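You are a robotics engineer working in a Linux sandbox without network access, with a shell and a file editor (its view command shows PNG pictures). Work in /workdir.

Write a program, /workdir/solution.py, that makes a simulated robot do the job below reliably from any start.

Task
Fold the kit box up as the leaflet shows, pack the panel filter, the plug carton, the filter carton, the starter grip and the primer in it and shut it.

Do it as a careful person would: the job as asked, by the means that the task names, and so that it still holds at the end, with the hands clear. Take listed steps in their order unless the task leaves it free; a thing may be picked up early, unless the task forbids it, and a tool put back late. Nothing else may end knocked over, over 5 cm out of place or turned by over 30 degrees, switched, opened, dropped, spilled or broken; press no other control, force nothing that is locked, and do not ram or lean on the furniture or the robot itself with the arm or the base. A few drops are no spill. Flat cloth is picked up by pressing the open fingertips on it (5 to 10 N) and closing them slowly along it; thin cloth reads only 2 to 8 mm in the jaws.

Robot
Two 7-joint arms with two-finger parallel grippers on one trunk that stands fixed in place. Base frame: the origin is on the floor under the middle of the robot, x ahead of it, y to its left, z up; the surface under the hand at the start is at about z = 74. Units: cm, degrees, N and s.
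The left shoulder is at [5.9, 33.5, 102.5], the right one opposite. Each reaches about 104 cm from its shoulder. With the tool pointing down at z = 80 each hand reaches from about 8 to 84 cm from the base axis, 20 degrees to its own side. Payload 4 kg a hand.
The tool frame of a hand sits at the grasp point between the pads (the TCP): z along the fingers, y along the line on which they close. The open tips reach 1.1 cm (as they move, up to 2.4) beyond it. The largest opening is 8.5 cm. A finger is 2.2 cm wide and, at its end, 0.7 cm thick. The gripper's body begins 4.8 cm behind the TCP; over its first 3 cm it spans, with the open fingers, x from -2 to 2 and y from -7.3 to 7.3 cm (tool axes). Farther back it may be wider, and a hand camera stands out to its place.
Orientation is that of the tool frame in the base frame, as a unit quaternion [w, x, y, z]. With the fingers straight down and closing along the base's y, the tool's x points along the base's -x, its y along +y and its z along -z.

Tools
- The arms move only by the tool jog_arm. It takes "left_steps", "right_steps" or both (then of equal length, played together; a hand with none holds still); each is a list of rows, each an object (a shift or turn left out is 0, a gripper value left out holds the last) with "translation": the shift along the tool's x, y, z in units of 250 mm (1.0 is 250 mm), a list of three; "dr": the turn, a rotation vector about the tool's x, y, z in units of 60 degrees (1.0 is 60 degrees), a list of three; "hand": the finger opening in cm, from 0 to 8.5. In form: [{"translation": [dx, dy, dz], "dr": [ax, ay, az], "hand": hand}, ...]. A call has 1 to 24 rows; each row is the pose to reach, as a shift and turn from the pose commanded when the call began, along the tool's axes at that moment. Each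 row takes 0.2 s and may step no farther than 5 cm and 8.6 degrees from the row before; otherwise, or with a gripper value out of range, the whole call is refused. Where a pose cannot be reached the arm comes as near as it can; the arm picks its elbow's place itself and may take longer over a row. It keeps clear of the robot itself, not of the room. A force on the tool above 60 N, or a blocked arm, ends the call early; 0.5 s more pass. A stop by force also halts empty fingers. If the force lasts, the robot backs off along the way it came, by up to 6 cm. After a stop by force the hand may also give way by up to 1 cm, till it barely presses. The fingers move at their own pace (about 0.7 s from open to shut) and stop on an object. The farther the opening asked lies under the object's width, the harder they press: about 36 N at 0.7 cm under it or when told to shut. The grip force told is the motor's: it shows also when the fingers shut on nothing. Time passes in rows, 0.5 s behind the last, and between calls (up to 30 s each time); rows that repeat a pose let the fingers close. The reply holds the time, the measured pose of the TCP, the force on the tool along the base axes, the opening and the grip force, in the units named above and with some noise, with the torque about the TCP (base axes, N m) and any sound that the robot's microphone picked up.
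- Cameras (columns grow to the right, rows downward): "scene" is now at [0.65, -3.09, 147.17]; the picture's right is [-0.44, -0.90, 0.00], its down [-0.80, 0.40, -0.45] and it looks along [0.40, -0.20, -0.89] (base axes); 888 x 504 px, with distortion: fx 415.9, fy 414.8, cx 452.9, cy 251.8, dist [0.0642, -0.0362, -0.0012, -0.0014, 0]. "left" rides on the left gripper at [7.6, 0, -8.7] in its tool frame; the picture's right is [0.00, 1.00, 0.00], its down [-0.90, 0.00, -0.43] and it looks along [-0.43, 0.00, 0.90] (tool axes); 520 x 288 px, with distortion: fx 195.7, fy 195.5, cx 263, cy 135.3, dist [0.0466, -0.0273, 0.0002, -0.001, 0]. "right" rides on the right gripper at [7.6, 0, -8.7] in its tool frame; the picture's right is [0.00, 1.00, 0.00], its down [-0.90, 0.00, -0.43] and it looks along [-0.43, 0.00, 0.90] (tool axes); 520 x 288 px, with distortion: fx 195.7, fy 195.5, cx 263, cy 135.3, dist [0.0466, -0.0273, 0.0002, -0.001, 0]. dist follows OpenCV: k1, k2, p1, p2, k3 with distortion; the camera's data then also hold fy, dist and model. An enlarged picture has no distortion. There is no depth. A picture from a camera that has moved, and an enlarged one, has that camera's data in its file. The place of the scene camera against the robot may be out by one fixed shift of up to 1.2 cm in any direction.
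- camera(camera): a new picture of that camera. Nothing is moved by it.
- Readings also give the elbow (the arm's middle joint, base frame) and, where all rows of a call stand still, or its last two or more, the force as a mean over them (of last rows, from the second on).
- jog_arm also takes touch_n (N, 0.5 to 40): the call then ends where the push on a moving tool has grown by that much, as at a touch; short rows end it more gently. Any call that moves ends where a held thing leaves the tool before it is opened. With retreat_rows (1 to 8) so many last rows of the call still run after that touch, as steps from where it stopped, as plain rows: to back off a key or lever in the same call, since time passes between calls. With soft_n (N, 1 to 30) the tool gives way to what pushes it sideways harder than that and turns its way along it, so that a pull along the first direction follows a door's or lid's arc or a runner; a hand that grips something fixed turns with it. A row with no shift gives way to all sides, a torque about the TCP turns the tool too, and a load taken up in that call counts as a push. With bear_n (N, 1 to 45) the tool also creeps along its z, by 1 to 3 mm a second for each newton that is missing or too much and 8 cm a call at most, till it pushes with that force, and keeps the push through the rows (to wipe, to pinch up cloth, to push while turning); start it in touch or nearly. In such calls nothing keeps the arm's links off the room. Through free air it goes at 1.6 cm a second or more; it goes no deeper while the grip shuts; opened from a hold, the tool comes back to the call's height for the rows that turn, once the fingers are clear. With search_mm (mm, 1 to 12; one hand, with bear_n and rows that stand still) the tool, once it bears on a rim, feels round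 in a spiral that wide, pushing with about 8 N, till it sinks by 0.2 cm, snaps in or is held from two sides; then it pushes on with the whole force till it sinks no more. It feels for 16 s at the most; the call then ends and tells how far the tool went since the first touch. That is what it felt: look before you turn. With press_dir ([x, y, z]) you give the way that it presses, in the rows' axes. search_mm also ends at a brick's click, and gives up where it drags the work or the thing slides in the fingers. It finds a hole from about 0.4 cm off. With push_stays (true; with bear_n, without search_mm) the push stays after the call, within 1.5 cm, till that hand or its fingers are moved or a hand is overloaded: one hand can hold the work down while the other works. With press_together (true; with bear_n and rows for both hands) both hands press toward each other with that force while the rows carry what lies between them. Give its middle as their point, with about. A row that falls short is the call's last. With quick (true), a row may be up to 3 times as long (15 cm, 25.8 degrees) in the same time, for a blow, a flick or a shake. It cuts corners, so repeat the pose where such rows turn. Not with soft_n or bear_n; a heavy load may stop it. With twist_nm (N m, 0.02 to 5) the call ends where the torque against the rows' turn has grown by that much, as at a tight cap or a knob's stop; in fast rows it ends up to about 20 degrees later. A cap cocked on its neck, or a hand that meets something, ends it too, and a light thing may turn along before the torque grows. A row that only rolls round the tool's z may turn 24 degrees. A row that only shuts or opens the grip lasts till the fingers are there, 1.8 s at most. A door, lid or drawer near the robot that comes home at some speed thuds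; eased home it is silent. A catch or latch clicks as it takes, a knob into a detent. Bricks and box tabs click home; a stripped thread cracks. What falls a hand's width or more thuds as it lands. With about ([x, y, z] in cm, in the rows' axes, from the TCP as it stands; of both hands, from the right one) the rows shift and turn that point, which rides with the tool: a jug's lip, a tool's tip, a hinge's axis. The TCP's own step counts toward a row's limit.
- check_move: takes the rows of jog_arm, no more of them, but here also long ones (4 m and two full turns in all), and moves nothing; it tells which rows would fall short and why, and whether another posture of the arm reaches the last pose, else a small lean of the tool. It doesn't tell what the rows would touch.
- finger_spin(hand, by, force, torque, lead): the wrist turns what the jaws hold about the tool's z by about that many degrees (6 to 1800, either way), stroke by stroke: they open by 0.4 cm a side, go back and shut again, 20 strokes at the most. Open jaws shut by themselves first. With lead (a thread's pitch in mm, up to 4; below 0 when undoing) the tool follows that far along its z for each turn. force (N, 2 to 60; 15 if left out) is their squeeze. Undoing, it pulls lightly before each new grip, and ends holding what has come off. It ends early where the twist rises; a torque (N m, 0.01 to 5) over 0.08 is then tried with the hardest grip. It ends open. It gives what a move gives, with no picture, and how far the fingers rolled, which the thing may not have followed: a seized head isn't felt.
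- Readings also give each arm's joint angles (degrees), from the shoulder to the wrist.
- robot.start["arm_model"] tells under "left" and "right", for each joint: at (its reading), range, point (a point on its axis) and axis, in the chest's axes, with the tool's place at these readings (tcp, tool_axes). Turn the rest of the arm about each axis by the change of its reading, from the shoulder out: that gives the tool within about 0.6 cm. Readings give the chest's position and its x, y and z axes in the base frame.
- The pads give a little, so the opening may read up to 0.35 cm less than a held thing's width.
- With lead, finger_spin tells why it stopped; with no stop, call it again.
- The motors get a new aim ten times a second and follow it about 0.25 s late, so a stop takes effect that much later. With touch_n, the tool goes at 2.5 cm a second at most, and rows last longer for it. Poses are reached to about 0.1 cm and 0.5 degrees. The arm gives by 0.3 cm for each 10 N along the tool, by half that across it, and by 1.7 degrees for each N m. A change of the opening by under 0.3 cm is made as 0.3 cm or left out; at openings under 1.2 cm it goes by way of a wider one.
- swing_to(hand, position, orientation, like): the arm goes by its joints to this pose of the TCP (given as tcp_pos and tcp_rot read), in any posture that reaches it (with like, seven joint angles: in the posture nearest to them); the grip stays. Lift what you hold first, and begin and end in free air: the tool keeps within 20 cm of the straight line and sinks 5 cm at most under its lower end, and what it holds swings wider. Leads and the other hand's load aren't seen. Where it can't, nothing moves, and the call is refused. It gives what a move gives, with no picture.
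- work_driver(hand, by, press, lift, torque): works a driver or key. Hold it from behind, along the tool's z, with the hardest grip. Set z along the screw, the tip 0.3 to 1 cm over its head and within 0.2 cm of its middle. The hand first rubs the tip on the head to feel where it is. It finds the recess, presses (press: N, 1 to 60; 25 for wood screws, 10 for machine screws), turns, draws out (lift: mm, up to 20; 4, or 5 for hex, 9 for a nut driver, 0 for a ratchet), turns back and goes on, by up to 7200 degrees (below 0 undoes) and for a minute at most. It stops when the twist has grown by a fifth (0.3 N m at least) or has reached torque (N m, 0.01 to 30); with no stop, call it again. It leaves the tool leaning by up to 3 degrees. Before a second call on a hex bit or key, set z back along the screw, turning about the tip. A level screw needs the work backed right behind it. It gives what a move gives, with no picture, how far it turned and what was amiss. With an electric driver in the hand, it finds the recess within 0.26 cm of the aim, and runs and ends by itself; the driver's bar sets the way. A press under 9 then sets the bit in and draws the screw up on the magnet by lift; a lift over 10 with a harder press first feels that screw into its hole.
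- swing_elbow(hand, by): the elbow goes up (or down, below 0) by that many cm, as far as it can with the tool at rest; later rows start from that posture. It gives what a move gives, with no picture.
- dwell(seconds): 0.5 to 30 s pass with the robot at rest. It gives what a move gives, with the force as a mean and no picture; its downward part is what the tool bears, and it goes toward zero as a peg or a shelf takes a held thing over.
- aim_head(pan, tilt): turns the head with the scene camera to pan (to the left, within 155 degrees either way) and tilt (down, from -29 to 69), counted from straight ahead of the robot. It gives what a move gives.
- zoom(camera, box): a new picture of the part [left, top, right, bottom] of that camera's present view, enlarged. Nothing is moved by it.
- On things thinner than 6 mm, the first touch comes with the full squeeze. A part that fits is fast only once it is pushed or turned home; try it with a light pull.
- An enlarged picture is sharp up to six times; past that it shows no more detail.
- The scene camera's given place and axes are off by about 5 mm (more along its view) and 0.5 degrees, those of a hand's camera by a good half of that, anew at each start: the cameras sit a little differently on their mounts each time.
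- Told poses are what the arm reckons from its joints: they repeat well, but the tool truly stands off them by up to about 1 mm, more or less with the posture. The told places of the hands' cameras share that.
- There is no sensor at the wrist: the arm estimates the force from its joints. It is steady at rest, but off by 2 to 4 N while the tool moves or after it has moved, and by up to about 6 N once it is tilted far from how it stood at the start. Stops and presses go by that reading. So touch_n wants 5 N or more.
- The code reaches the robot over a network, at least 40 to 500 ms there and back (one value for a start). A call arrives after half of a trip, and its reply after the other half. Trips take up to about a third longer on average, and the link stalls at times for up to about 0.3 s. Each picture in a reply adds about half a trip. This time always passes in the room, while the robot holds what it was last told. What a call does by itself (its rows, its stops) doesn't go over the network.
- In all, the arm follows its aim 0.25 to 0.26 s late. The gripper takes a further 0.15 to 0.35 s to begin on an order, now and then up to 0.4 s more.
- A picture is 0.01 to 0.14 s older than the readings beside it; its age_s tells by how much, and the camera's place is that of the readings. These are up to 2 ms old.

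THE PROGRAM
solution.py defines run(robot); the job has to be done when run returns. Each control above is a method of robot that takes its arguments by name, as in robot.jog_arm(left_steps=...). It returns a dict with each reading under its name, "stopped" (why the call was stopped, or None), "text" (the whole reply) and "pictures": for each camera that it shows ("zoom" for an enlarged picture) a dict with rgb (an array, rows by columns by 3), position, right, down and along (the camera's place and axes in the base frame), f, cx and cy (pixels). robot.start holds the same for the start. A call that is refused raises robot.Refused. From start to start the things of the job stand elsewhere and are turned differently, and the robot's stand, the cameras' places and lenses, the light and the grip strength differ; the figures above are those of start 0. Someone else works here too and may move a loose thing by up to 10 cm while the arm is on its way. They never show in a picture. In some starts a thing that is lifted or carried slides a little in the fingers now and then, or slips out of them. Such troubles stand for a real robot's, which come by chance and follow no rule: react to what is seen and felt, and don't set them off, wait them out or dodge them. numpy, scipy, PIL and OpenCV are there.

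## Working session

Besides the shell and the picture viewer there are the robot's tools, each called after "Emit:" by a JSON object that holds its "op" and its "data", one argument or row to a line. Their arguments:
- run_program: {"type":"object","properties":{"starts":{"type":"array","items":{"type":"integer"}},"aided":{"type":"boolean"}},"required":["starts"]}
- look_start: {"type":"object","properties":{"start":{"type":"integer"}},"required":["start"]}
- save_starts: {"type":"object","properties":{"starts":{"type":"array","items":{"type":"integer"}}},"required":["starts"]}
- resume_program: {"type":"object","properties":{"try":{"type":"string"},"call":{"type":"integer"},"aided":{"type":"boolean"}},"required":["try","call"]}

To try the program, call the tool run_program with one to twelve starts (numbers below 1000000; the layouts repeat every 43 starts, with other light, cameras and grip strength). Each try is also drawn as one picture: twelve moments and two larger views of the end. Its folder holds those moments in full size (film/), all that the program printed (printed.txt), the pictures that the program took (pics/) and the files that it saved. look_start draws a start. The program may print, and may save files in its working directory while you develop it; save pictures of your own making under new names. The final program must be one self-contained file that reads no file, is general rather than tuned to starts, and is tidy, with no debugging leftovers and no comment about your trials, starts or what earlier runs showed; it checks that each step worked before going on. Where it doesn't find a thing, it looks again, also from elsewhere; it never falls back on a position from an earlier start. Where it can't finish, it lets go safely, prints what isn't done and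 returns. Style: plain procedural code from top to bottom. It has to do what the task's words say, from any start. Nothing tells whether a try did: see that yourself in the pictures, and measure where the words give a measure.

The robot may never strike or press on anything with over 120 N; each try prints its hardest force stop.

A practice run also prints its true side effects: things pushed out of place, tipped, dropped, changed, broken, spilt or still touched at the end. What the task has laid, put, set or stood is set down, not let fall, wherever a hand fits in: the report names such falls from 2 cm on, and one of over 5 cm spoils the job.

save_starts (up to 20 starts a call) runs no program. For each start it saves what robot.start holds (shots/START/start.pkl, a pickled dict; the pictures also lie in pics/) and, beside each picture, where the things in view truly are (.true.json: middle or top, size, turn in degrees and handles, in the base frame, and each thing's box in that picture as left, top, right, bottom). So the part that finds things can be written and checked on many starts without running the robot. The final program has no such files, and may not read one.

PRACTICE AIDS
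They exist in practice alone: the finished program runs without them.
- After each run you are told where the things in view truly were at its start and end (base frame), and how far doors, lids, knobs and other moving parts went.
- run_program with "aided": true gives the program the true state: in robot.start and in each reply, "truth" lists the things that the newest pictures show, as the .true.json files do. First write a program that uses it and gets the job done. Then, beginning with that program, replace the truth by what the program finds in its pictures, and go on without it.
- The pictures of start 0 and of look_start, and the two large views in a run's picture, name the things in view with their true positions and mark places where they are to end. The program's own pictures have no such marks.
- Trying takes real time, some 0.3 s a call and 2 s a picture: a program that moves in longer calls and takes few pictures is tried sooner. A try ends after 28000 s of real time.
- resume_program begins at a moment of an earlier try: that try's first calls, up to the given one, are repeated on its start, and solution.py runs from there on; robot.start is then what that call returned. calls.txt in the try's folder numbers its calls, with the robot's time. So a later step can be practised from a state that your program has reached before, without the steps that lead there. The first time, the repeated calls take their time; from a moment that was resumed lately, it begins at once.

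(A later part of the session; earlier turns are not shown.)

```bash
cd /workdir; ls; cat mk; wc -l dev/*.py
```

```text
__pycache__
dev
mk
pics
runs
shots
solution.py
start0
tmp
#!/usr/bin/env python3
import sys,pickle,glob,base64,py_compile
a=sys.argv
s=''.join(open(f'/workdir/dev/{n}.py').read() for n in ['lib0','tray',a[1]])
if len(a)>2:
    d=glob.glob(f'/workdir/runs/{int(a[2]):03d}_*')[0]; n=int(a[3])
    st=pickle.load(open(glob.glob(d+'/**/states.pkl',recursive=True)[0],'rb'))[n]
    s=s.replace('RESUME=None',f"import base64\nRESUME={{'n':{n},'S':pickle.loads(base64.b64decode({base64.b64encode(pickle.dumps(st))!r}))}}")
    print(d)
open('/workdir/solution.py','w').write(s); py_compile.compile('/workdir/solution.py')
    7 dev/e1.py
   16 dev/e2.py
   20 dev/geo.py
  130 dev/lib0.py
   71 dev/model.py
   11 dev/mont.py
   24 dev/rect.py
  136 dev/tray.py
  415 total
```

```bash
cd /workdir; cat dev/lib0.py; cat dev/tray.py
```

```text
import numpy as np, json, cv2, pickle
from scipy.spatial.transform import Rotation as Rot
S={}
def unit(v):
    v=np.asarray(v,float); return v/np.linalg.norm(v)
def frame(p,R=np.eye(3)):
    T=np.eye(4); T[:3,:3]=R; T[:3,3]=p; return T
def rot(axis,deg): return Rot.from_rotvec(unit(axis)*np.radians(deg)).as_matrix()
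def measured(h):
    r=S['r']; q=r[h+'_tcp_rot']
    return frame(r[h+'_tcp_pos'],Rot.from_quat([q[1],q[2],q[3],q[0]]).as_matrix())
def note(r):
    if 'left_tcp_pos' in r: S['r']=r
    if 'left_tcp_pos' in r:
        ex=[l for l in r['text'].split('\n') if not l.startswith(('t:','left_','right_','chest','head pan','stops so far')) and 'joints allow' not in l]
        if ex: print('   TXT',' / '.join(ex)[:400])
    if r.get('truth'): S['truth']={t['name']:t for t in r['truth']}
    return r
def begin(robot):
    S['robot']=robot; note(robot.start)
    if 'r' not in S: note(robot.dwell(seconds=0.5))
    S['cmd']={h:measured(h) for h in ('left','right')}
    S['grip']={h:None for h in ('left','right')}
def reach(w): return 2.4-5.715*(1-np.sqrt(1-((w/2-0.5)/5.715)**2))
def blend(A,B,t):
    v=Rot.from_matrix(A[:3,:3].T@B[:3,:3]).as_rotvec()
    return frame(A[:3,3]+(B[:3,3]-A[:3,3])*t,A[:3,:3]@Rot.from_rotvec(v*t).as_matrix())
def gap(A,B):
    return np.linalg.norm(A[:3,3]-B[:3,3]),np.degrees(Rot.from_matrix(A[:3,:3].T@B[:3,:3]).magnitude())
def row(C,T,w):
    D=np.linalg.inv(C)@T
    r={'translation':[float(x) for x in D[:3,3]/25],'dr':[float(x) for x in Rot.from_matrix(D[:3,:3]).as_rotvec(degrees=True)/60]}
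    if w is not None: r['hand']=float(w)
    return r
def move(left=None,right=None,step=3.0,turn=8.0,hold=0,**opt):
    """paths: lists of poses or (pose, opening)"""
    paths={h:[(q if isinstance(q,tuple) else (q,None)) for q in p] for h,p in (('left',left),('right',right)) if p is not None}
    n=max(len(p) for p in paths.values())
    rows={h:[] for h in paths}; last={h:S['cmd'][h] for h in paths}
    for i in range(n):
        goal={h:p[min(i,len(p)-1)] for h,p in paths.items()}
        goal={h:((last[h] if g[0] is None else g[0]),g[1]) for h,g in goal.items()}
        k=1
        for h in paths:
            d,a=gap(last[h],goal[h][0]); k=max(k,int(np.ceil(d/step-1e-6)),int(np.ceil(a/turn-1e-6)))
        for h in paths:
            rows[h]+=[(blend(last[h],goal[h][0],(j+1)/k),goal[h][1]) for j in range(k)]
            last[h]=goal[h][0]
    for h in paths: rows[h]+=[rows[h][-1]]*hold
    m=len(next(iter(rows.values())))
    for i in range(0,m,24):
        args={h+'_steps':[row(S['cmd'][h],T,w) for T,w in rows[h][i:i+24]] for h in paths}
        r=note(S['robot'].jog_arm(**args,**opt))
        for h in paths: S['cmd'][h]=rows[h][i:i+24][-1][0]
        if not r['stopped'] and 'out of reach' in r['text']: r['stopped']='short'
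        if r['stopped'] or 'bear_n' in opt or 'soft_n' in opt:
            for h in paths: S['cmd'][h]=measured(h)
            if r['stopped']:
                break
    return r
def swing(h,T,like=None):
    q=Rot.from_matrix(T[:3,:3]).as_quat()
    kw={} if like is None else {'like':like}
    r=note(S['robot'].swing_to(hand=h,position=[float(x) for x in T[:3,3]],orientation=[float(q[3]),float(q[0]),float(q[1]),float(q[2])],**kw))
    S['cmd'][h]=measured(h); return r
def ori(z,x):
    z=unit(z); x=np.asarray(x,float); x=unit(x-z*(x@z)); return np.column_stack([x,np.cross(z,x),z])
def tip(p,R,w=0.0,off=(0,0,0)):
    """TCP pose (base) with the fingertip centre (+off in tool axes) at p of the box frame"""
    return S['B']@frame(np.asarray(p,float)-R@(np.array([0,0,reach(w)])+off),R)
def true_box():
    T=S['truth']; b=T['kit box']; a=np.radians(b['yaw'])
    for l,r_ in (('kit box left side','kit box right side'),):
        if l in T and r_ in T:
            d=np.array(T[r_]['pivot'])-T[l]['pivot']; a=np.arctan2(d[1],d[0])
    return frame([b['centre'][0],b['centre'][1],74.0],rot([0,0,1],np.degrees(a)))
def inbox(h,w=0.0):
    T=np.linalg.inv(S['B'])@measured(h); return T[:3,3]+T[:3,2]*reach(w)
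def show(tag,pic=None):
    r=S['r']; s=f"{tag} t={r['t']:.0f}"
    for h in ('left','right'):
        w=r[h+'_grip_width']
        s+=f" | {h[0]} {np.round(inbox(h,w),2).tolist()} F{np.round(S['B'][:3,:3].T@r[h+'_contact_force'],1).tolist()} w{w} e{gap(measured(h),S['cmd'][h])[0]:.2f}/{gap(measured(h),S['cmd'][h])[1]:.1f}"
    print(s)
    if pic is not None: look(pic)
def proj(p,X):
    d=np.asarray(X,float)-p['position']; z=d@p['along']; x=(d@p['right'])/z; y=(d@p['down'])/z
    if p.get('dist') is not None:
        k1,k2,p1,p2,k3=p['dist']; r2=x*x+y*y; g=1+k1*r2+k2*r2*r2+k3*r2**3
        x,y=x*g+2*p1*x*y+p2*(r2+2*x*x), y*g+p1*(r2+2*y*y)+2*p2*x*y
    return np.stack([p['cx']+p['f']*x,p['cy']+p.get('fy',p['f'])*y],-1)
def look(at=(0,0,0),half=70):
    if 'scene' not in S: S['scene']=note(S['robot'].camera(camera='scene'))['pictures']['scene']
    u=proj(S['scene'],(S['B']@np.r_[at,1])[:3]); hw=half*1.76
    r=note(S['robot'].zoom(camera='scene',box=[int(max(0,u[0]-hw)),int(max(0,u[1]-half)),int(min(888,u[0]+hw)),int(min(504,u[1]+half))]))
    angles()
    return r['pictures']['zoom']
def angles():
    T=S.get('truth',{})
    s=' '.join(f"{''.join(w[0] for w in n.split()[2:])}={t['now']:.0f}" for n,t in T.items() if 'now' in t and abs(t['now'])>0.5)
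    if 'kit box' in T:
        b=T['kit box']; s+=f" box{np.round((np.linalg.inv(S['B'])@np.r_[b['centre'],1])[:3],2).tolist()} yaw {b['yaw']} tilt {b['tilt']}"
    print('    >',s)
def now(name):
    t=S['truth'].get('kit box '+name); return None if t is None else t['now']
def peek(at=(0,0,0),half=45):
    if 'scene' not in S: S['scene']=note(S['robot'].camera(camera='scene'))['pictures']['scene']
    u=proj(S['scene'],(S['B']@np.r_[at,1])[:3]); hw=half*1.76
    return note(S['robot'].zoom(camera='scene',box=[int(max(0,u[0]-hw)),int(max(0,u[1]-half)),int(min(888,u[0]+hw)),int(min(504,u[1]+half))]))['pictures']['zoom']
def force(h): return np.round(S['B'][:3,:3].T@S['r'][h+'_contact_force'],1).tolist()
RESUME=None
import copy as _copy
class Proxy:
    def __init__(s,robot):
        s.r=robot; s.n=RESUME['n'] if RESUME else 0; s.log={}; s.start=robot.start; s.Refused=robot.Refused
    def snap(s):
        s.log[s.n]=_copy.deepcopy({k:v for k,v in S.items() if k not in('robot','r','scene','truth','pics')})
    def __getattr__(s,k):
        def f(**kw):
            s.snap(); s.n+=1
            return getattr(s.r,k)(**kw)
        return f
def run(robot):
    p=Proxy(robot)
    try:
        begin(p)
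        if RESUME: S.update(RESUME['S'])
        main(p)
    finally:
        p.snap(); pickle.dump(p.log,open('states.pkl','wb'))
SIDE={'right':1,'left':-1}; OTHER={'right':'left','left':'right'}
BACK=[0,1,0]
def lean(dx,dy,x=BACK): return ori([np.tan(np.radians(dx)),np.tan(np.radians(dy)),-1],x)
def cs(a): return np.cos(np.radians(a)),np.sin(np.radians(a))
def st(tag,h=None,at=(0,0,2),half=60):
    peek(at,half); T=S['truth']
    s=' '.join(f"{''.join(w[0] for w in n.split()[2:])}={t['now']:.0f}" for n,t in T.items() if 'now' in t and abs(t['now'])>1)
    b=T.get('kit box')
    if b: s+=f" box{np.round((np.linalg.inv(S['B'])@np.r_[b['centre'],1])[:3],1).tolist()}{b['yaw']:.0f}/{b['tilt']}"
    if h: s+=f" {np.round(inbox(h,S['r'][h+'_grip_width']),1).tolist()} F{force(h)} w{S['r'][h+'_grip_width']}"
    print(S["robot"].n,tag,s)
def locate():
    peek((0,0,0),110)
    if 'kit box' in S['truth']: S['B']=true_box()
def rise(h,z,w=None):
    T=S['cmd'][h].copy(); T[2,3]=max(T[2,3],74+z); return (T,w)
def park(h): return tip([SIDE[h]*20,-4,18],lean(0,0))
def prepare():
    move(left=[(rot4(S['cmd']['left'],a),0) for a in (90,180)],right=[(rot4(S['cmd']['right'],-a),0) for a in (90,180)])
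    move(left=[park('left')],right=[park('right')])
def rot4(T,a): return frame(T[:3,3],rot([0,0,1],a)@T[:3,:3])
def hold_floor(h,x=2.5,y=0,depth=1.5,pre=(0,0)):
    s=SIDE[h]; R=lean(-s*32,0,[s,0,0])
    move(**{h:[(tip([s*x,y,10],R),0),tip([s*x,y,1.5],R)]},hold=2)
    f0=np.array(force(h)); p=np.array([s*x,y,0.88])
    for d in (0.5,1.0,1.0):
        p[2]=0.88-d*depth
        move(**{h:[tip(p,R)]},step=0.6,hold=2)
        f=np.array(force(h))-f0
        p[:2]+=(f[:2]-np.array(pre)*d)/14
def release(h):
    move(**{h:[rise(h,14),park(h)]})
def fold_side(h,top=165,extra=0.5,push=0.75):
    s=SIDE[h]; R=lean(0,0)
    f=lambda x,z: tip([s*(x+0.65),0,z],R)
    for k in range(3):
        move(**{h:[(f(15.1,6),0),f(15.1,1)]})
        move(**{h:[f(15.1,-0.15)]},step=0.6,hold=2); f0=force(h)[0]
        move(**{h:[f(14.55-push,-0.15)]+[f(9.65+4.9*cs(a)[0]-push,4.6*cs(a)[1]) for a in (10,20,30,40)]},step=0.4,hold=2); st('lift',h)
        if s*(force(h)[0]-f0)>3: break
    path=[f(11.8,3.3),f(10.8,3.5)]
    for a in range(90,top+1,15):
        c,n=cs(a); path.append(f(9.65+3.8*c+0.15*n,0.15+3.8*n-0.15*c))
    path.append(f(5.9,1.3-extra))
    move(**{h:path},step=0.6,hold=1); st('over',h)
    move(**{h:path[::-1]+[f(11.5,8)]},step=1.2); st('rest')
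def needed_lean(h,p):
    for b in range(0,31,2):
        T=tip(p,lean(0,b))
        if np.linalg.norm(T[:3,3]-30.96*T[:3,2]-[5.9,-33.5*SIDE[h],102.5])<71: break
    return b
def fold_ear(h,e):
    """e=-1 front ear, +1 back ear"""
    s=SIDE[h]; ly=needed_lean(h,[s*7,e*11,1])
    def f(dx,dy,b,z=1.0,w=0):
        R=rot([0,1,0],s*b)@lean(0,ly)
        return (tip([s*(9.65+dx),e*(6.82+dy),z+0.02*ly],R,w),w)
    def arc(a):
        c,n=cs(a); r=3.9; d=1.25*abs(c)+1.1*abs(n)+0.15
        return f(0.2-r*n+d*c,r*c+d*n,np.interp(a,[30,90],[22,0]))
    move(**{h:[f(3.6,0.3,22,8),f(3.6,0.3,22)]})
    move(**{h:[arc(a) for a in range(-30,61,15)]},step=1.0)
    move(**{h:[f(-0.3,3.3,0,1,3.0)]},step=0.7,hold=3); st('open',h)
    move(**{h:[f(-0.3,-3.2,0,1,3.0)]},step=1.0,hold=1); st('swept',h)
    move(**{h:[f(-0.3,3.3,0,1,3.0),f(-0.3,3.6,0,8,3.0)]},step=1.5); st('ear')
def fold_inner(h,top=162,push=0.8):
    R=lean(0,0,[SIDE[h],0,0])
    f=lambda y,z: tip([0,-(y+0.65),z],R)
    move(**{h:[(f(18.0,8),0),f(18.0,1)]})
    move(**{h:[f(18.0,-0.15)]},step=0.6,hold=1)
    move(**{h:[f(17.45-push,-0.15)]+[f(12.4+5.05*cs(a)[0]-push,4.4*cs(a)[1]) for a in (10,20,30,40)]},step=0.4); st('lift',h)
    path=[f(14.5,3.2),f(13.5,3.6)]
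    for a in list(range(90,top,15))+[top]:
        c,n=cs(a); path.append(f(12.72+3.6*c+0.15*n,0.25+3.6*n-0.15*c))
    move(**{h:path},step=0.6,hold=1); st('over',h)
    move(**{h:path[:0:-1]+[f(15,4),f(15,9)]},step=1.2); st('rest')
def fold_pt(a):
    return np.array([-7.17,0.15])+4.92*np.array([-cs(a)[0],cs(a)[1]])+0.64*np.array([-cs(a+3)[0],cs(a+3)[1]])
def lift_wall(h,top=55):
    def g(a,w):
        b=a*0.5; R=lean(0,-b,[SIDE[h],0,0]); y,z=fold_pt(a)+2.2*np.array([cs(b)[1],cs(b)[0]])
        return (tip([0,y,z],R),w)
    T=g(0,4.5)[0]
    move(**{h:[(T@frame([0,0,-6]),4.5),(T,4.5)]})
    move(**{h:[(T,0)]},hold=1)
    move(**{h:[g(a,0) for a in range(5,top+1,10)]},step=0.6,hold=1); st('lifted',h)
    move(**{h:[g(a,0) for a in range(top,24,-10)]},step=0.8)
    T=S['cmd'][h]
    move(**{h:[(T,4.5)]}); move(**{h:[T@frame([0,0,-6])]}); st('let go',h)
def straddle(h,ya,za,b,w,x=0):
    """front finger's pad edge at (ya,za); body leaning b degrees to the front"""
    R=lean(0,b,[SIDE[h],0,0])
    return (tip([x,ya,za],R,w,[0,-w/2*np.sign(R[1,1]),0]),w)
def roll_wall(h):
    def q(ya,za,b,w=8.5): return straddle(h,ya,za,b,w)
    move(**{h:[q(-14,7,30),q(-13.5,1.0,30)]},hold=1)
    move(**{h:[q(-11.6,1.0,30),q(-10.9,2.0,32),q(-10.1,2.9,34),q(-9.1,3.8,36),q(-7.1,4.5,38)]},step=0.5,hold=1); st('up',h)
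    move(**{h:[q(-7.1,4.5,38,w) for w in np.linspace(8.5,3.5,13)]},hold=3); st('hop',h)
    move(**{h:[q(-7.4,3.9,30,3.5),q(-7.4,3.0,18,3.5)]},step=0.4,turn=4,hold=1); st('r1',h)
    move(**{h:[q(-7.4,2.6,4,3.5)]},step=0.4,turn=4,hold=1); st('r2',h)
    move(**{h:[q(-7.35,2.3,0,w) for w in (3.1,2.7,2.3,1.9)]},step=0.4,hold=3); st('r3',h)
    move(**{h:[q(-7.35,2.2,0,w) for w in (1.5,0.9)]},step=0.4,hold=4); st('r4',h)
def sides_and_ears():
    prepare(); locate()
    hold_floor('left',pre=(-3,0)); fold_side('right'); release('left'); release('right'); locate()
    hold_floor('right',pre=(3,0)); fold_side('left'); locate()
    fold_ear('left',-1); fold_ear('left',1); show('h'); release('right'); release('left'); locate()
    hold_floor('left'); locate(); fold_ear('right',-1); fold_ear('right',1); release('right'); release('left'); st('done')

def straddle(h,ya,za,b,w):
    """front finger's pad edge at (ya,za); body leaning b degrees to the front"""
    R=lean(0,b,[SIDE[h],0,0])
    return (tip([0,ya,za],R,w,[0,-w/2*np.sign(R[1,1]),0]),w)
def press_at(h,x,y,depth=1.5,pre=(0,0),z0=10):
    s=SIDE[h]; R=lean(-s*32,0,[s,0,0])
    move(**{h:[(tip([x,y,z0],R),0),tip([x,y,1.5],R)]},hold=2)
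    f0=np.array(force(h)); p=np.array([x,y,0.88])
    for d in (0.5,1.0,1.0):
        p[2]=0.88-d*depth
        move(**{h:[tip(p,R)]},step=0.6,hold=2)
        f=np.array(force(h))-f0
        p[:2]+=(f[:2]-np.array(pre)*d)/14
def fold_flat(h,o,u,W,R,top=165,push=0.75,wait=0,at=(0,18,0)):
    o=np.array([*o,0.]); u=np.array([*u,0.])
    f=lambda x,z: tip(o+u*(x+0.65)+[0,0,z],R)
    for k in range(3):
        move(**{h:[(f(W+0.55,6),0),f(W+0.55,1)]})
        move(**{h:[f(W+0.55,-0.15)]},step=0.6,hold=2); f0=np.array(force(h))@u
        move(**{h:[f(W-push,-0.15)]+[f(W*cs(a)[0]-push,0.94*W*cs(a)[1]) for a in (10,20,30,40)]},step=0.4,hold=2); st('lift',h,at)
        if np.array(force(h))@u-f0>3: break
    r=0.78*W; path=[f(0.44*W,0.67*W),f(0.23*W,0.71*W)]
    for a in list(range(90,top,15))+[top]:
        c,n=cs(a); path.append(f(r*c+0.15*n,0.15+r*n-0.15*c))
    move(**{h:path},step=0.6,hold=1); st('over',h,at)
    if wait: S['robot'].dwell(seconds=wait)
    move(**{h:path[::-1]+[f(2,8)]},step=1.2); st('rest',None,at)
```

```bash
cd /workdir; cat dev/e1.py; echo ------; cat dev/e2.py; echo -----; cat dev/model.py; cat dev/rect.py; cat dev/mont.py
```

```text
def main(robot):
    S['B']=true_box()
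    robot.aim_head(pan=0,tilt=55)
    sides_and_ears()
    locate(); hold_floor('left',2.5,3.0,1.8,pre=(0,4)); locate(); fold_inner('right')
    locate(); h='right'
    lift_wall(h); roll_wall(h)
------
def chain(bw,ld,r=13.26):
    return np.array([7.15,0.15])+4.9*np.array(cs(bw))+r*np.array(cs(bw+ld))
def main(robot):
    move(right=[tip([10,18,12],lean(0,0))]); move(right=[tip([1,26,12],lean(0,0,[1,0,0]))])
    fold_flat('right',(1,25.31),(0,1),4.14,lean(0,0,[1,0,0]),178,push=1.3,wait=20)
    release('left'); press_at('left',-3,-1,1.2); locate()
    h='right'
    def g(a,w):
        b=max(0,a-10)*0.65; R=lean(0,b,[1,0,0]); y,z=chain(a,0)+1.6*np.array([-cs(b)[1],cs(b)[0]])
        return (tip([1,y,z],R),w)
    T=g(0,0)[0]
    move(right=[(T@frame([0,0,-6]),4),(T,4)]); move(right=[(T,0)],hold=1); st('pinch',h,(0,15,3))
    move(right=[g(a,0) for a in range(5,61,5)],step=1.5,hold=1); st('60',h,(0,10,6),70)
    move(right=[g(a,0) for a in range(65,93,5)],step=1.5,hold=1); st('90',h,(0,10,6),70)
    move(right=[g(a,0) for a in range(85,44,-5)],step=1.5,hold=1)
    T=S['cmd'][h]; move(right=[(T,4)]); move(right=[T@frame([0,0,-6])]); st('free',h,(0,10,6),70)
-----
import numpy as np,pickle
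from scipy.spatial.transform import Rotation as Rot
from scipy.spatial import cKDTree
exec(open('/workdir/dev/lib0.py').read())
def boxpts(lo,hi,d=0.4):
    g=[np.linspace(a,b,max(2,int(np.ceil((b-a)/d))+1)) for a,b in zip(lo,hi)]
    P=np.stack(np.meshgrid(*g,indexing='ij'),-1).reshape(-1,3)
    return P[(np.isclose(P,lo)|np.isclose(P,hi)).any(1)]
def link(a,b,r,hx,d=0.4):
    a=np.array(a);b=np.array(b);out=[]
    for t in np.linspace(0,1,int(np.linalg.norm(b-a)/d)+2):
        for an in np.arange(0,6.28,0.785):
            c=a+(b-a)*t+r*np.array([np.cos(an),np.sin(an)])
            out+=[[x,c[0],c[1]] for x in np.linspace(-hx,hx,5)]
    return np.array(out)
def cyl(r,z0,z1,d=0.6):
    return np.array([[r*np.cos(a),r*np.sin(a),z] for a in np.arange(0,6.28,d/r) for z in np.arange(z0,z1+.01,d)])
_G={}
def gripper(w):
    w=round(w,1)
    if w in _G: return _G[w]
    h=w/2; e=reach(w); fj=np.array([h+0.75,e-4.45]); cj=fj+[1.8,-0.65]
    a=np.radians(46*(1-w/8.5)); dj=np.array([3.06+3.15*np.cos(a)+.61*np.sin(a),-8.35+3.15*np.sin(a)-.61*np.cos(a)])
    parts={'pad':boxpts([-1.1,h,e-3.75],[1.1,h+.7,e]),'finger':boxpts([-.8,h+.7,e-3.75],[.8,h+1.35,e-.7]),
           'links':np.vstack([link(fj,cj,.6,1.35),link([1.32,-7.75],fj,.6,1.95),link(cj,dj,.5,1.0),link([3.06,-8.35],dj,.5,1.0)])}
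    parts={k:np.vstack([v,v*[1,-1,1]]) for k,v in parts.items()}
    parts['base']=np.vstack([boxpts([-2,-3.5,-9],[2,3.5,-6.3]),cyl(3.8,-14,-8),cyl(4.6,-31,-14,1.0)])
    parts['camera']=np.vstack([boxpts([6,-1.6,-12],[9.6,1.6,-8.2]),boxpts([3,-.8,-13],[7,.8,-11.5]),boxpts([3,-4.6,-17.5],[7.5,4.6,-14])])
    _G[w]=parts; return parts
PAN={ # name: parent, pivot, axis, outline
'floor':(None,None,None,[(-9.65,-7.15),(9.65,-7.15),(9.65,7.15),(-9.65,7.15)]),
'fw':('floor',(0,-7.17),(-1,0),[(-9.75,-7.17),(9.75,-7.17),(9.75,-12.09),(-9.75,-12.09)]),
'wt':('fw',(0,-12.09),(-1,0),[(-9.35,-12.09),(9.35,-12.09),(9.35,-12.73),(-9.35,-12.73)]),
'iw':('wt',(0,-12.73),(-1,0),[(-9.35,-12.73),(9.35,-12.73),(9.05,-17.45),(-9.05,-17.45)]),
'bw':('floor',(0,7.15),(1,0),[(-9.62,7.15),(9.62,7.15),(9.62,12.05),(-9.62,12.05)]),
'lid':('bw',(0,12.05),(1,0),[(-9.18,12.05),(9.18,12.05),(9.18,25.31),(-9.18,25.31)]),
'flap':('lid',(0,25.31),(1,0),[(-8.65,25.31),(8.65,25.31),(7.55,29.45),(-7.55,29.45)])}
for s,n in ((1,'r'),(-1,'l')):
    m=lambda L:[(s*x,y) for x,y in L]
    PAN[n+'s']=('floor',(s*9.65,0),(0,-s),m([(9.65,-6.82),(14.55,-6.82),(14.55,6.82),(9.65,6.82)]))
    PAN[n+'fe']=(n+'s',(0,-6.82),(-1,0),m([(9.95,-6.82),(14.35,-6.82),(14.35,-10.75),(13.35,-12.75),(9.95,-12.75)]))
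    PAN[n+'be']=(n+'s',(0,6.82),(1,0),m([(9.95,6.82),(14.35,6.82),(14.35,10.45),(13.35,12.45),(9.95,12.45)]))
    PAN[n+'w']=('lid',(s*9.18,0),(0,-s),m([(9.18,12.65),(10.2,12.8),(11.3,13.7),(12.4,15.2),(13.25,17.1),(13.25,23.1),(9.18,24.6)]))
def panel_T(n,ang):
    par,piv,ax,_=PAN[n]
    if par is None: return np.eye(4)
    p=np.r_[piv,.15]; R=rot(np.r_[ax,0],ang.get(n,0))
    return panel_T(par,ang)@frame(p-R@p,R)
def panel_pts(n,ang,d=0.25):
    import cv2
    o=np.array(PAN[n][3],np.float32); lo,hi=o.min(0),o.max(0)
    g=np.stack(np.meshgrid(*[np.linspace(a,b,int((b-a)/d)+2) for a,b in zip(lo,hi)]),-1).reshape(-1,2)
    g=g[[cv2.pointPolygonTest(o,(float(x),float(y)),True)>-1e-3 for x,y in g]]
    T=panel_T(n,ang); return np.c_[g,np.full(len(g),.15)]@T[:3,:3].T+T[:3,3]
def gpts(T,w): return {k:v@T[:3,:3].T+T[:3,3] for k,v in gripper(w).items()}
def clear(T,w,ang,lim=1.5,skip=('floor',)):
    G=gpts(T,w); out=[]
    for n in PAN:
        if n in skip: continue
        t=cKDTree(panel_pts(n,ang))
        for k,v in G.items():
            d=t.query(v)[0].min()-.15
            if d<lim: out.append(f'{k}-{n}:{d:.1f}')
    for k,v in G.items():
        if k!='pad' and k!='finger' and v[:,2].min()<2.5: out.append(f'{k} z{v[:,2].min():.1f}')
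    return out
def between(T1,w1,T2,w2):
    return round(float(cKDTree(np.vstack(list(gpts(T1,w1).values()))).query(np.vstack(list(gpts(T2,w2).values())))[0].min()),1)
def wrist_dist(h,T):
    return np.linalg.norm(T[:3,3]-30.96*T[:3,2]-[5.9,33.5 if h=='left' else -33.5,102.5])
S['B']=np.eye(4)
import json,cv2,numpy as np,sys
def load(f):
    p=json.load(open(f[:-4]+'.json')); 
    for k in ['position','right','down','along']: p[k]=np.array(p[k])
    p['rgb']=cv2.imread(f)[...,::-1].copy(); return p
def proj(p,X):
    d=np.asarray(X,float)-p['position']; z=d@p['along']; x=(d@p['right'])/z; y=(d@p['down'])/z
    if p.get('dist') is not None:
        k1,k2,p1,p2,k3=p['dist']; r2=x*x+y*y; g=1+k1*r2+k2*r2*r2+k3*r2**3
        x,y=x*g+2*p1*x*y+p2*(r2+2*x*x), y*g+p1*(r2+2*y*y)+2*p2*x*y
    return np.stack([p['cx']+p['f']*x,p['cy']+p.get('fy',p['f'])*y],-1)
def rect(p,c,yaw,xr,yr,s,z=74.3):
    a=np.radians(yaw)
    X,Y=np.meshgrid(np.arange(xr[0],xr[1],1/s),np.arange(yr[1],yr[0],-1/s))
    P=np.stack([c[0]+X*np.cos(a)-Y*np.sin(a),c[1]+X*np.sin(a)+Y*np.cos(a),X*0+z],-1)
    u=proj(p,P).astype(np.float32)
    return cv2.remap(p['rgb'],u[...,0],u[...,1],cv2.INTER_CUBIC)
if __name__=='__main__':
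    a=rect(load('runs/002_start6/pics/012_zoom.png'),[52.3,.2],-94.2,(-17,17),(-20,33),25)
    b=rect(load('runs/002_start6/pics/013_zoom.png'),[52.3,.2],-94.2,(-17,17),(-20,33),25)
    im=np.where((np.arange(a.shape[0])>33*25)[:,None,None],a,b)[...,::-1].copy()
    for x in range(-15,16,5): cv2.line(im,((x+17)*25,0),((x+17)*25,12),(0,0,255)); cv2.putText(im,str(x),((x+17)*25,26),0,.5,(0,0,255))
    for y in range(-20,33,5): cv2.line(im,(0,(33-y)*25),(12,(33-y)*25),(0,0,255)); cv2.putText(im,str(y),(14,(33-y)*25),0,.5,(0,0,255))
    cv2.imwrite('tmp/r.png',im)
import sys,cv2,numpy as np
def mont(files,out,cols=2,w=888):
    ims=[cv2.imread(f) for f in files]
    ims=[cv2.resize(i,(w,int(i.shape[0]*w/i.shape[1])),interpolation=cv2.INTER_AREA if i.shape[1]>w else cv2.INTER_CUBIC) for i in ims]
    h=max(i.shape[0] for i in ims)
    ims=[np.pad(i,((0,h-i.shape[0]),(0,0),(0,0))) for i in ims]
    for i,f in zip(ims,files): cv2.putText(i,f[-34:],(4,14),0,0.45,(0,0,255),1)
    while len(ims)%cols: ims.append(np.zeros_like(ims[0]))
    cv2.imwrite(out,np.vstack([np.hstack(ims[r:r+cols]) for r in range(0,len(ims),cols)]))
if __name__=='__main__':
    mont(sys.argv[4:],sys.argv[1],int(sys.argv[2]),int(sys.argv[3]))
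```

View /workdir/start0/pics/000_scene.png

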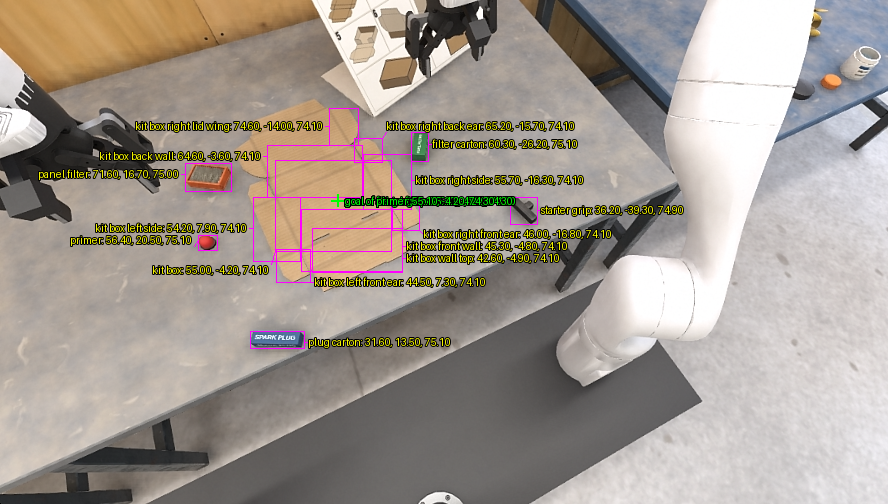

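```bash
cd /workdir; ls runs; ls runs/026_start6 runs/026_start6/pics | head -60; cat runs/026_start6/printed.txt | head -40; ls tmp; ls shots/0 shots/0/pics; cat shots/0/pics/000_scene.true.json | head -c 3500
```

```text
002_start6
003_start6
004_start6
005_start6
006_start6
007_start6
008_start6
009_start6
010_start6
011_start6
012_start6
013_start6
014_start6
015_start6
016_start6
017_start6
018_start6
019_start6
020_start6
021_start6
022_start6
023_start6
024_start6
025_start6
026_start6
runs/026_start6:
calls.txt
film
film.png
pics
printed.txt
solution.py
states.pkl

runs/026_start6/pics:
216_zoom.json
216_zoom.png
222_scene.json
222_scene.png
223_zoom.json
223_zoom.png
225_zoom.json
225_zoom.png
229_zoom.json
229_zoom.png
235_zoom.json
235_zoom.png
239_zoom.json
239_zoom.png
242_zoom.json
242_zoom.png
244_zoom.json
244_zoom.png
249_zoom.json
249_zoom.png
   TXT 4.20 times; it has an f, cx and cy of its own
182 lift lf=43 llw=88 rlw=93 lbe=82 rbe=82 ls=89 rs=89 box[-0.4, -0.2, 0.2]-96/0 [1.2, 28.4, 2.9] F[0.4, 7.0, -0.3] w0.0
184 over lf=18 llw=88 rlw=93 lbe=82 rbe=82 ls=89 rs=89 box[-0.4, -0.2, 0.2]-96/0 [1.0, 22.8, 0.6] F[-1.2, 1.6, -0.9] w0.0
187 rest llw=88 lf=18 rlw=93 lbe=82 rbe=82 ls=89 rs=89 box[-0.4, -0.2, 0.2]-96/0
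196 pinch lf=18 ls=89 iw=93 fw=89 wt=86 lbe=82 rlw=93 box[0.0, 0.0, 0.1]-96/0 [1.0, 25.4, 1.9] F[-1.9, 1.2, -1.6] w0.0
199 60 ls=89 iw=93 fw=89 wt=86 lbe=82 rbe=82 rs=89 rlw=93 box[0.0, 0.0, 0.1]-96/0 [1.1, 15.4, 17.3] F[-1.3, -1.2, -3.4] w0.0
201 90 ls=89 iw=93 fw=89 wt=86 lbe=82 rbe=82 rs=89 box[0.0, 0.0, 0.1]-96/0 [1.0, 5.9, 19.3] F[-2.6, 0.4, -3.9] w0.0
205 free ls=89 iw=93 fw=89 wt=86 lbe=81 rbe=82 rs=89 box[0.0, 0.0, 0.1]-96/0 [1.0, 17.0, 20.3] F[-0.4, -0.5, -1.5] w3.99
c.py
lay.py
m1.png
m2.png
r.png
shots/0:
pics
start.pkl

shots/0/pics:
000_left.json
000_left.png
000_left.true.json
000_right.json
000_right.png
000_right.true.json
000_scene.json
000_scene.png
000_scene.true.json
{"time_s": 0.0, "things": [{"name": "kit box", "centre": [55.0, -4.2, 74.1], "size": [19.3, 14.3, 0.3], "yaw": -86.0, "tilt": 0, "foot_top_z": [74.0, 74.3], "box": [275, 160, 391, 251]}, {"name": "panel filter", "centre": [71.6, 16.7, 75.0], "size": [7.0, 4.8, 2.0], "yaw": -123.0, "tilt": 0, "foot_top_z": [74.0, 76.0], "box": [185, 163, 231, 191]}, {"name": "kit box inside", "top": [55.1, -4.2, 74.3], "size": [16.6, 10.6], "yaw": -86.0}, {"name": "plug carton", "centre": [31.6, 13.5, 75.1], "size": [8.0, 2.2, 2.2], "yaw": -118.0, "tilt": 0, "foot_top_z": [74.0, 76.2], "box": [250, 331, 304, 348]}, {"name": "filter carton", "centre": [60.3, -26.2, 75.1], "size": [6.2, 3.0, 2.2], "yaw": -30.0, "tilt": 0, "foot_top_z": [74.0, 76.2], "box": [411, 132, 428, 161]}, {"name": "starter grip", "centre": [36.2, -39.3, 74.9], "size": [6.8, 3.2, 1.8], "yaw": 13.0, "tilt": 0, "foot_top_z": [74.0, 75.8], "box": [510, 197, 537, 224]}, {"name": "primer", "centre": [56.4, 20.5, 75.1], "size": [2.8, 2.8, 2.2], "yaw": -22.0, "tilt": 0, "foot_top_z": [74.0, 76.1], "box": [198, 235, 217, 250]}, {"name": "kit box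 right side", "centre": [55.7, -16.3, 74.1], "moves": "turns", "axis": [-1.0, -0.06, 0.0], "pivot": [55.5, -13.8, 74.1], "now": 0.0, "shut_open": [90.0, 0.0], "box": [363, 154, 411, 209]}, {"name": "kit box right front ear", "centre": [46.0, -16.8, 74.1], "handles": [[43.7, -16.6, 74.1]], "moves": "turns", "axis": [-0.06, 1.0, 0.0], "pivot": [48.9, -16.7, 74.1], "now": -0.0, "shut_open": [90.0, 0.0], "box": [392, 199, 419, 230]}, {"name": "kit box right back ear", "centre": [65.2, -15.7, 74.1], "handles": [[67.3, -15.1, 74.1]], "moves": "turns", "axis": [0.06, -1.0, 0.0], "pivot": [62.5, -15.9, 74.1], "now": 0.0, "shut_open": [90.0, 0.0], "box": [354, 138, 382, 162]}, {"name": "kit box left front ear", "centre": [44.5, 7.3, 74.1], "handles": [[42.3, 6.2, 74.1]], "moves": "turns", "axis": [-0.06, 1.0, 0.0], "pivot": [47.4, 7.6, 74.1], "now": -0.0, "shut_open": [90.0, 0.0], "box": [276, 249, 310, 282]}, {"name": "kit box left side", "centre": [54.2, 7.9, 74.1], "moves": "turns", "axis": [1.0, 0.06, 0.0], "pivot": [54.4, 5.5, 74.1], "now": 0.0, "shut_open": [90.0, 0.0], "box": [253, 197, 300, 261]}, {"name": "kit box right lid wing", "centre": [74.6, -14.0, 74.1], "handles": [[75.9, -15.4, 74.1]], "moves": "turns", "axis": [-1.0, -0.06, 0.0], "pivot": [74.2, -12.2, 74.1], "now": 0.0, "shut_open": [90.0, 0.0], "box": [329, 108, 358, 145]}, {"name": "kit box front wall", "centre": [45.3, -4.8, 74.1], "moves": "turns", "axis": [-0.06, 1.0, 0.0], "pivot": [47.8, -4.6, 74.1], "now": -0.0, "shut_open": [90.0, 0.0], "box": [301, 209, 402, 271]}, {"name": "kit box wall top", "centre": [42.6, -4.9, 74.1], "moves": "turns", "axis": [-0.06, 1.0, 0.0], "pivot": [42.9, -4.9, 74.1], "now": -0.0, "shut_open": [90.0, 0.0], "box": [312, 228, 402, 272]}, {"name": "kit box back wall", "centre":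 [64.6, -3.6, 74.1], "moves": "turns", "axis": [0.06, -1.0, 0.0], "pivot": [62.1, -3.7, 74.1], "now": -0.0, "shut_open": [90.0, 0.0], "box": [267, 145, 362, 197]}]}
```

```bash
cd /workdir; ls runs/002_start6/pics; cat runs/002_start6/calls.txt | head -30; python3 dev/mont.py tmp/m1.png 2 888 runs/026_start6/pics/222_scene.png runs/026_start6/pics/223_zoom.png runs/026_start6/pics/235_zoom.png runs/026_start6/pics/249_zoom.png
```

```text
000_left.json
000_left.png
000_right.json
000_right.png
000_scene.json
000_scene.png
005_scene.json
005_scene.png
006_zoom.json
006_zoom.png
007_zoom.json
007_zoom.png
008_zoom.json
008_zoom.png
009_zoom.json
009_zoom.png
010_zoom.json
010_zoom.png
011_zoom.json
011_zoom.png
012_zoom.json
012_zoom.png
013_zoom.json
013_zoom.png
1 3.7 s swing_to
2 6.9 s swing_to
3 8.2 s aim_head
4 8.4 s camera
5 8.7 s zoom
6 9.0 s zoom
7 9.3 s zoom
8 9.6 s zoom
9 10.0 s zoom
10 10.3 s zoom
11 10.6 s zoom
12 11.0 s zoom
```

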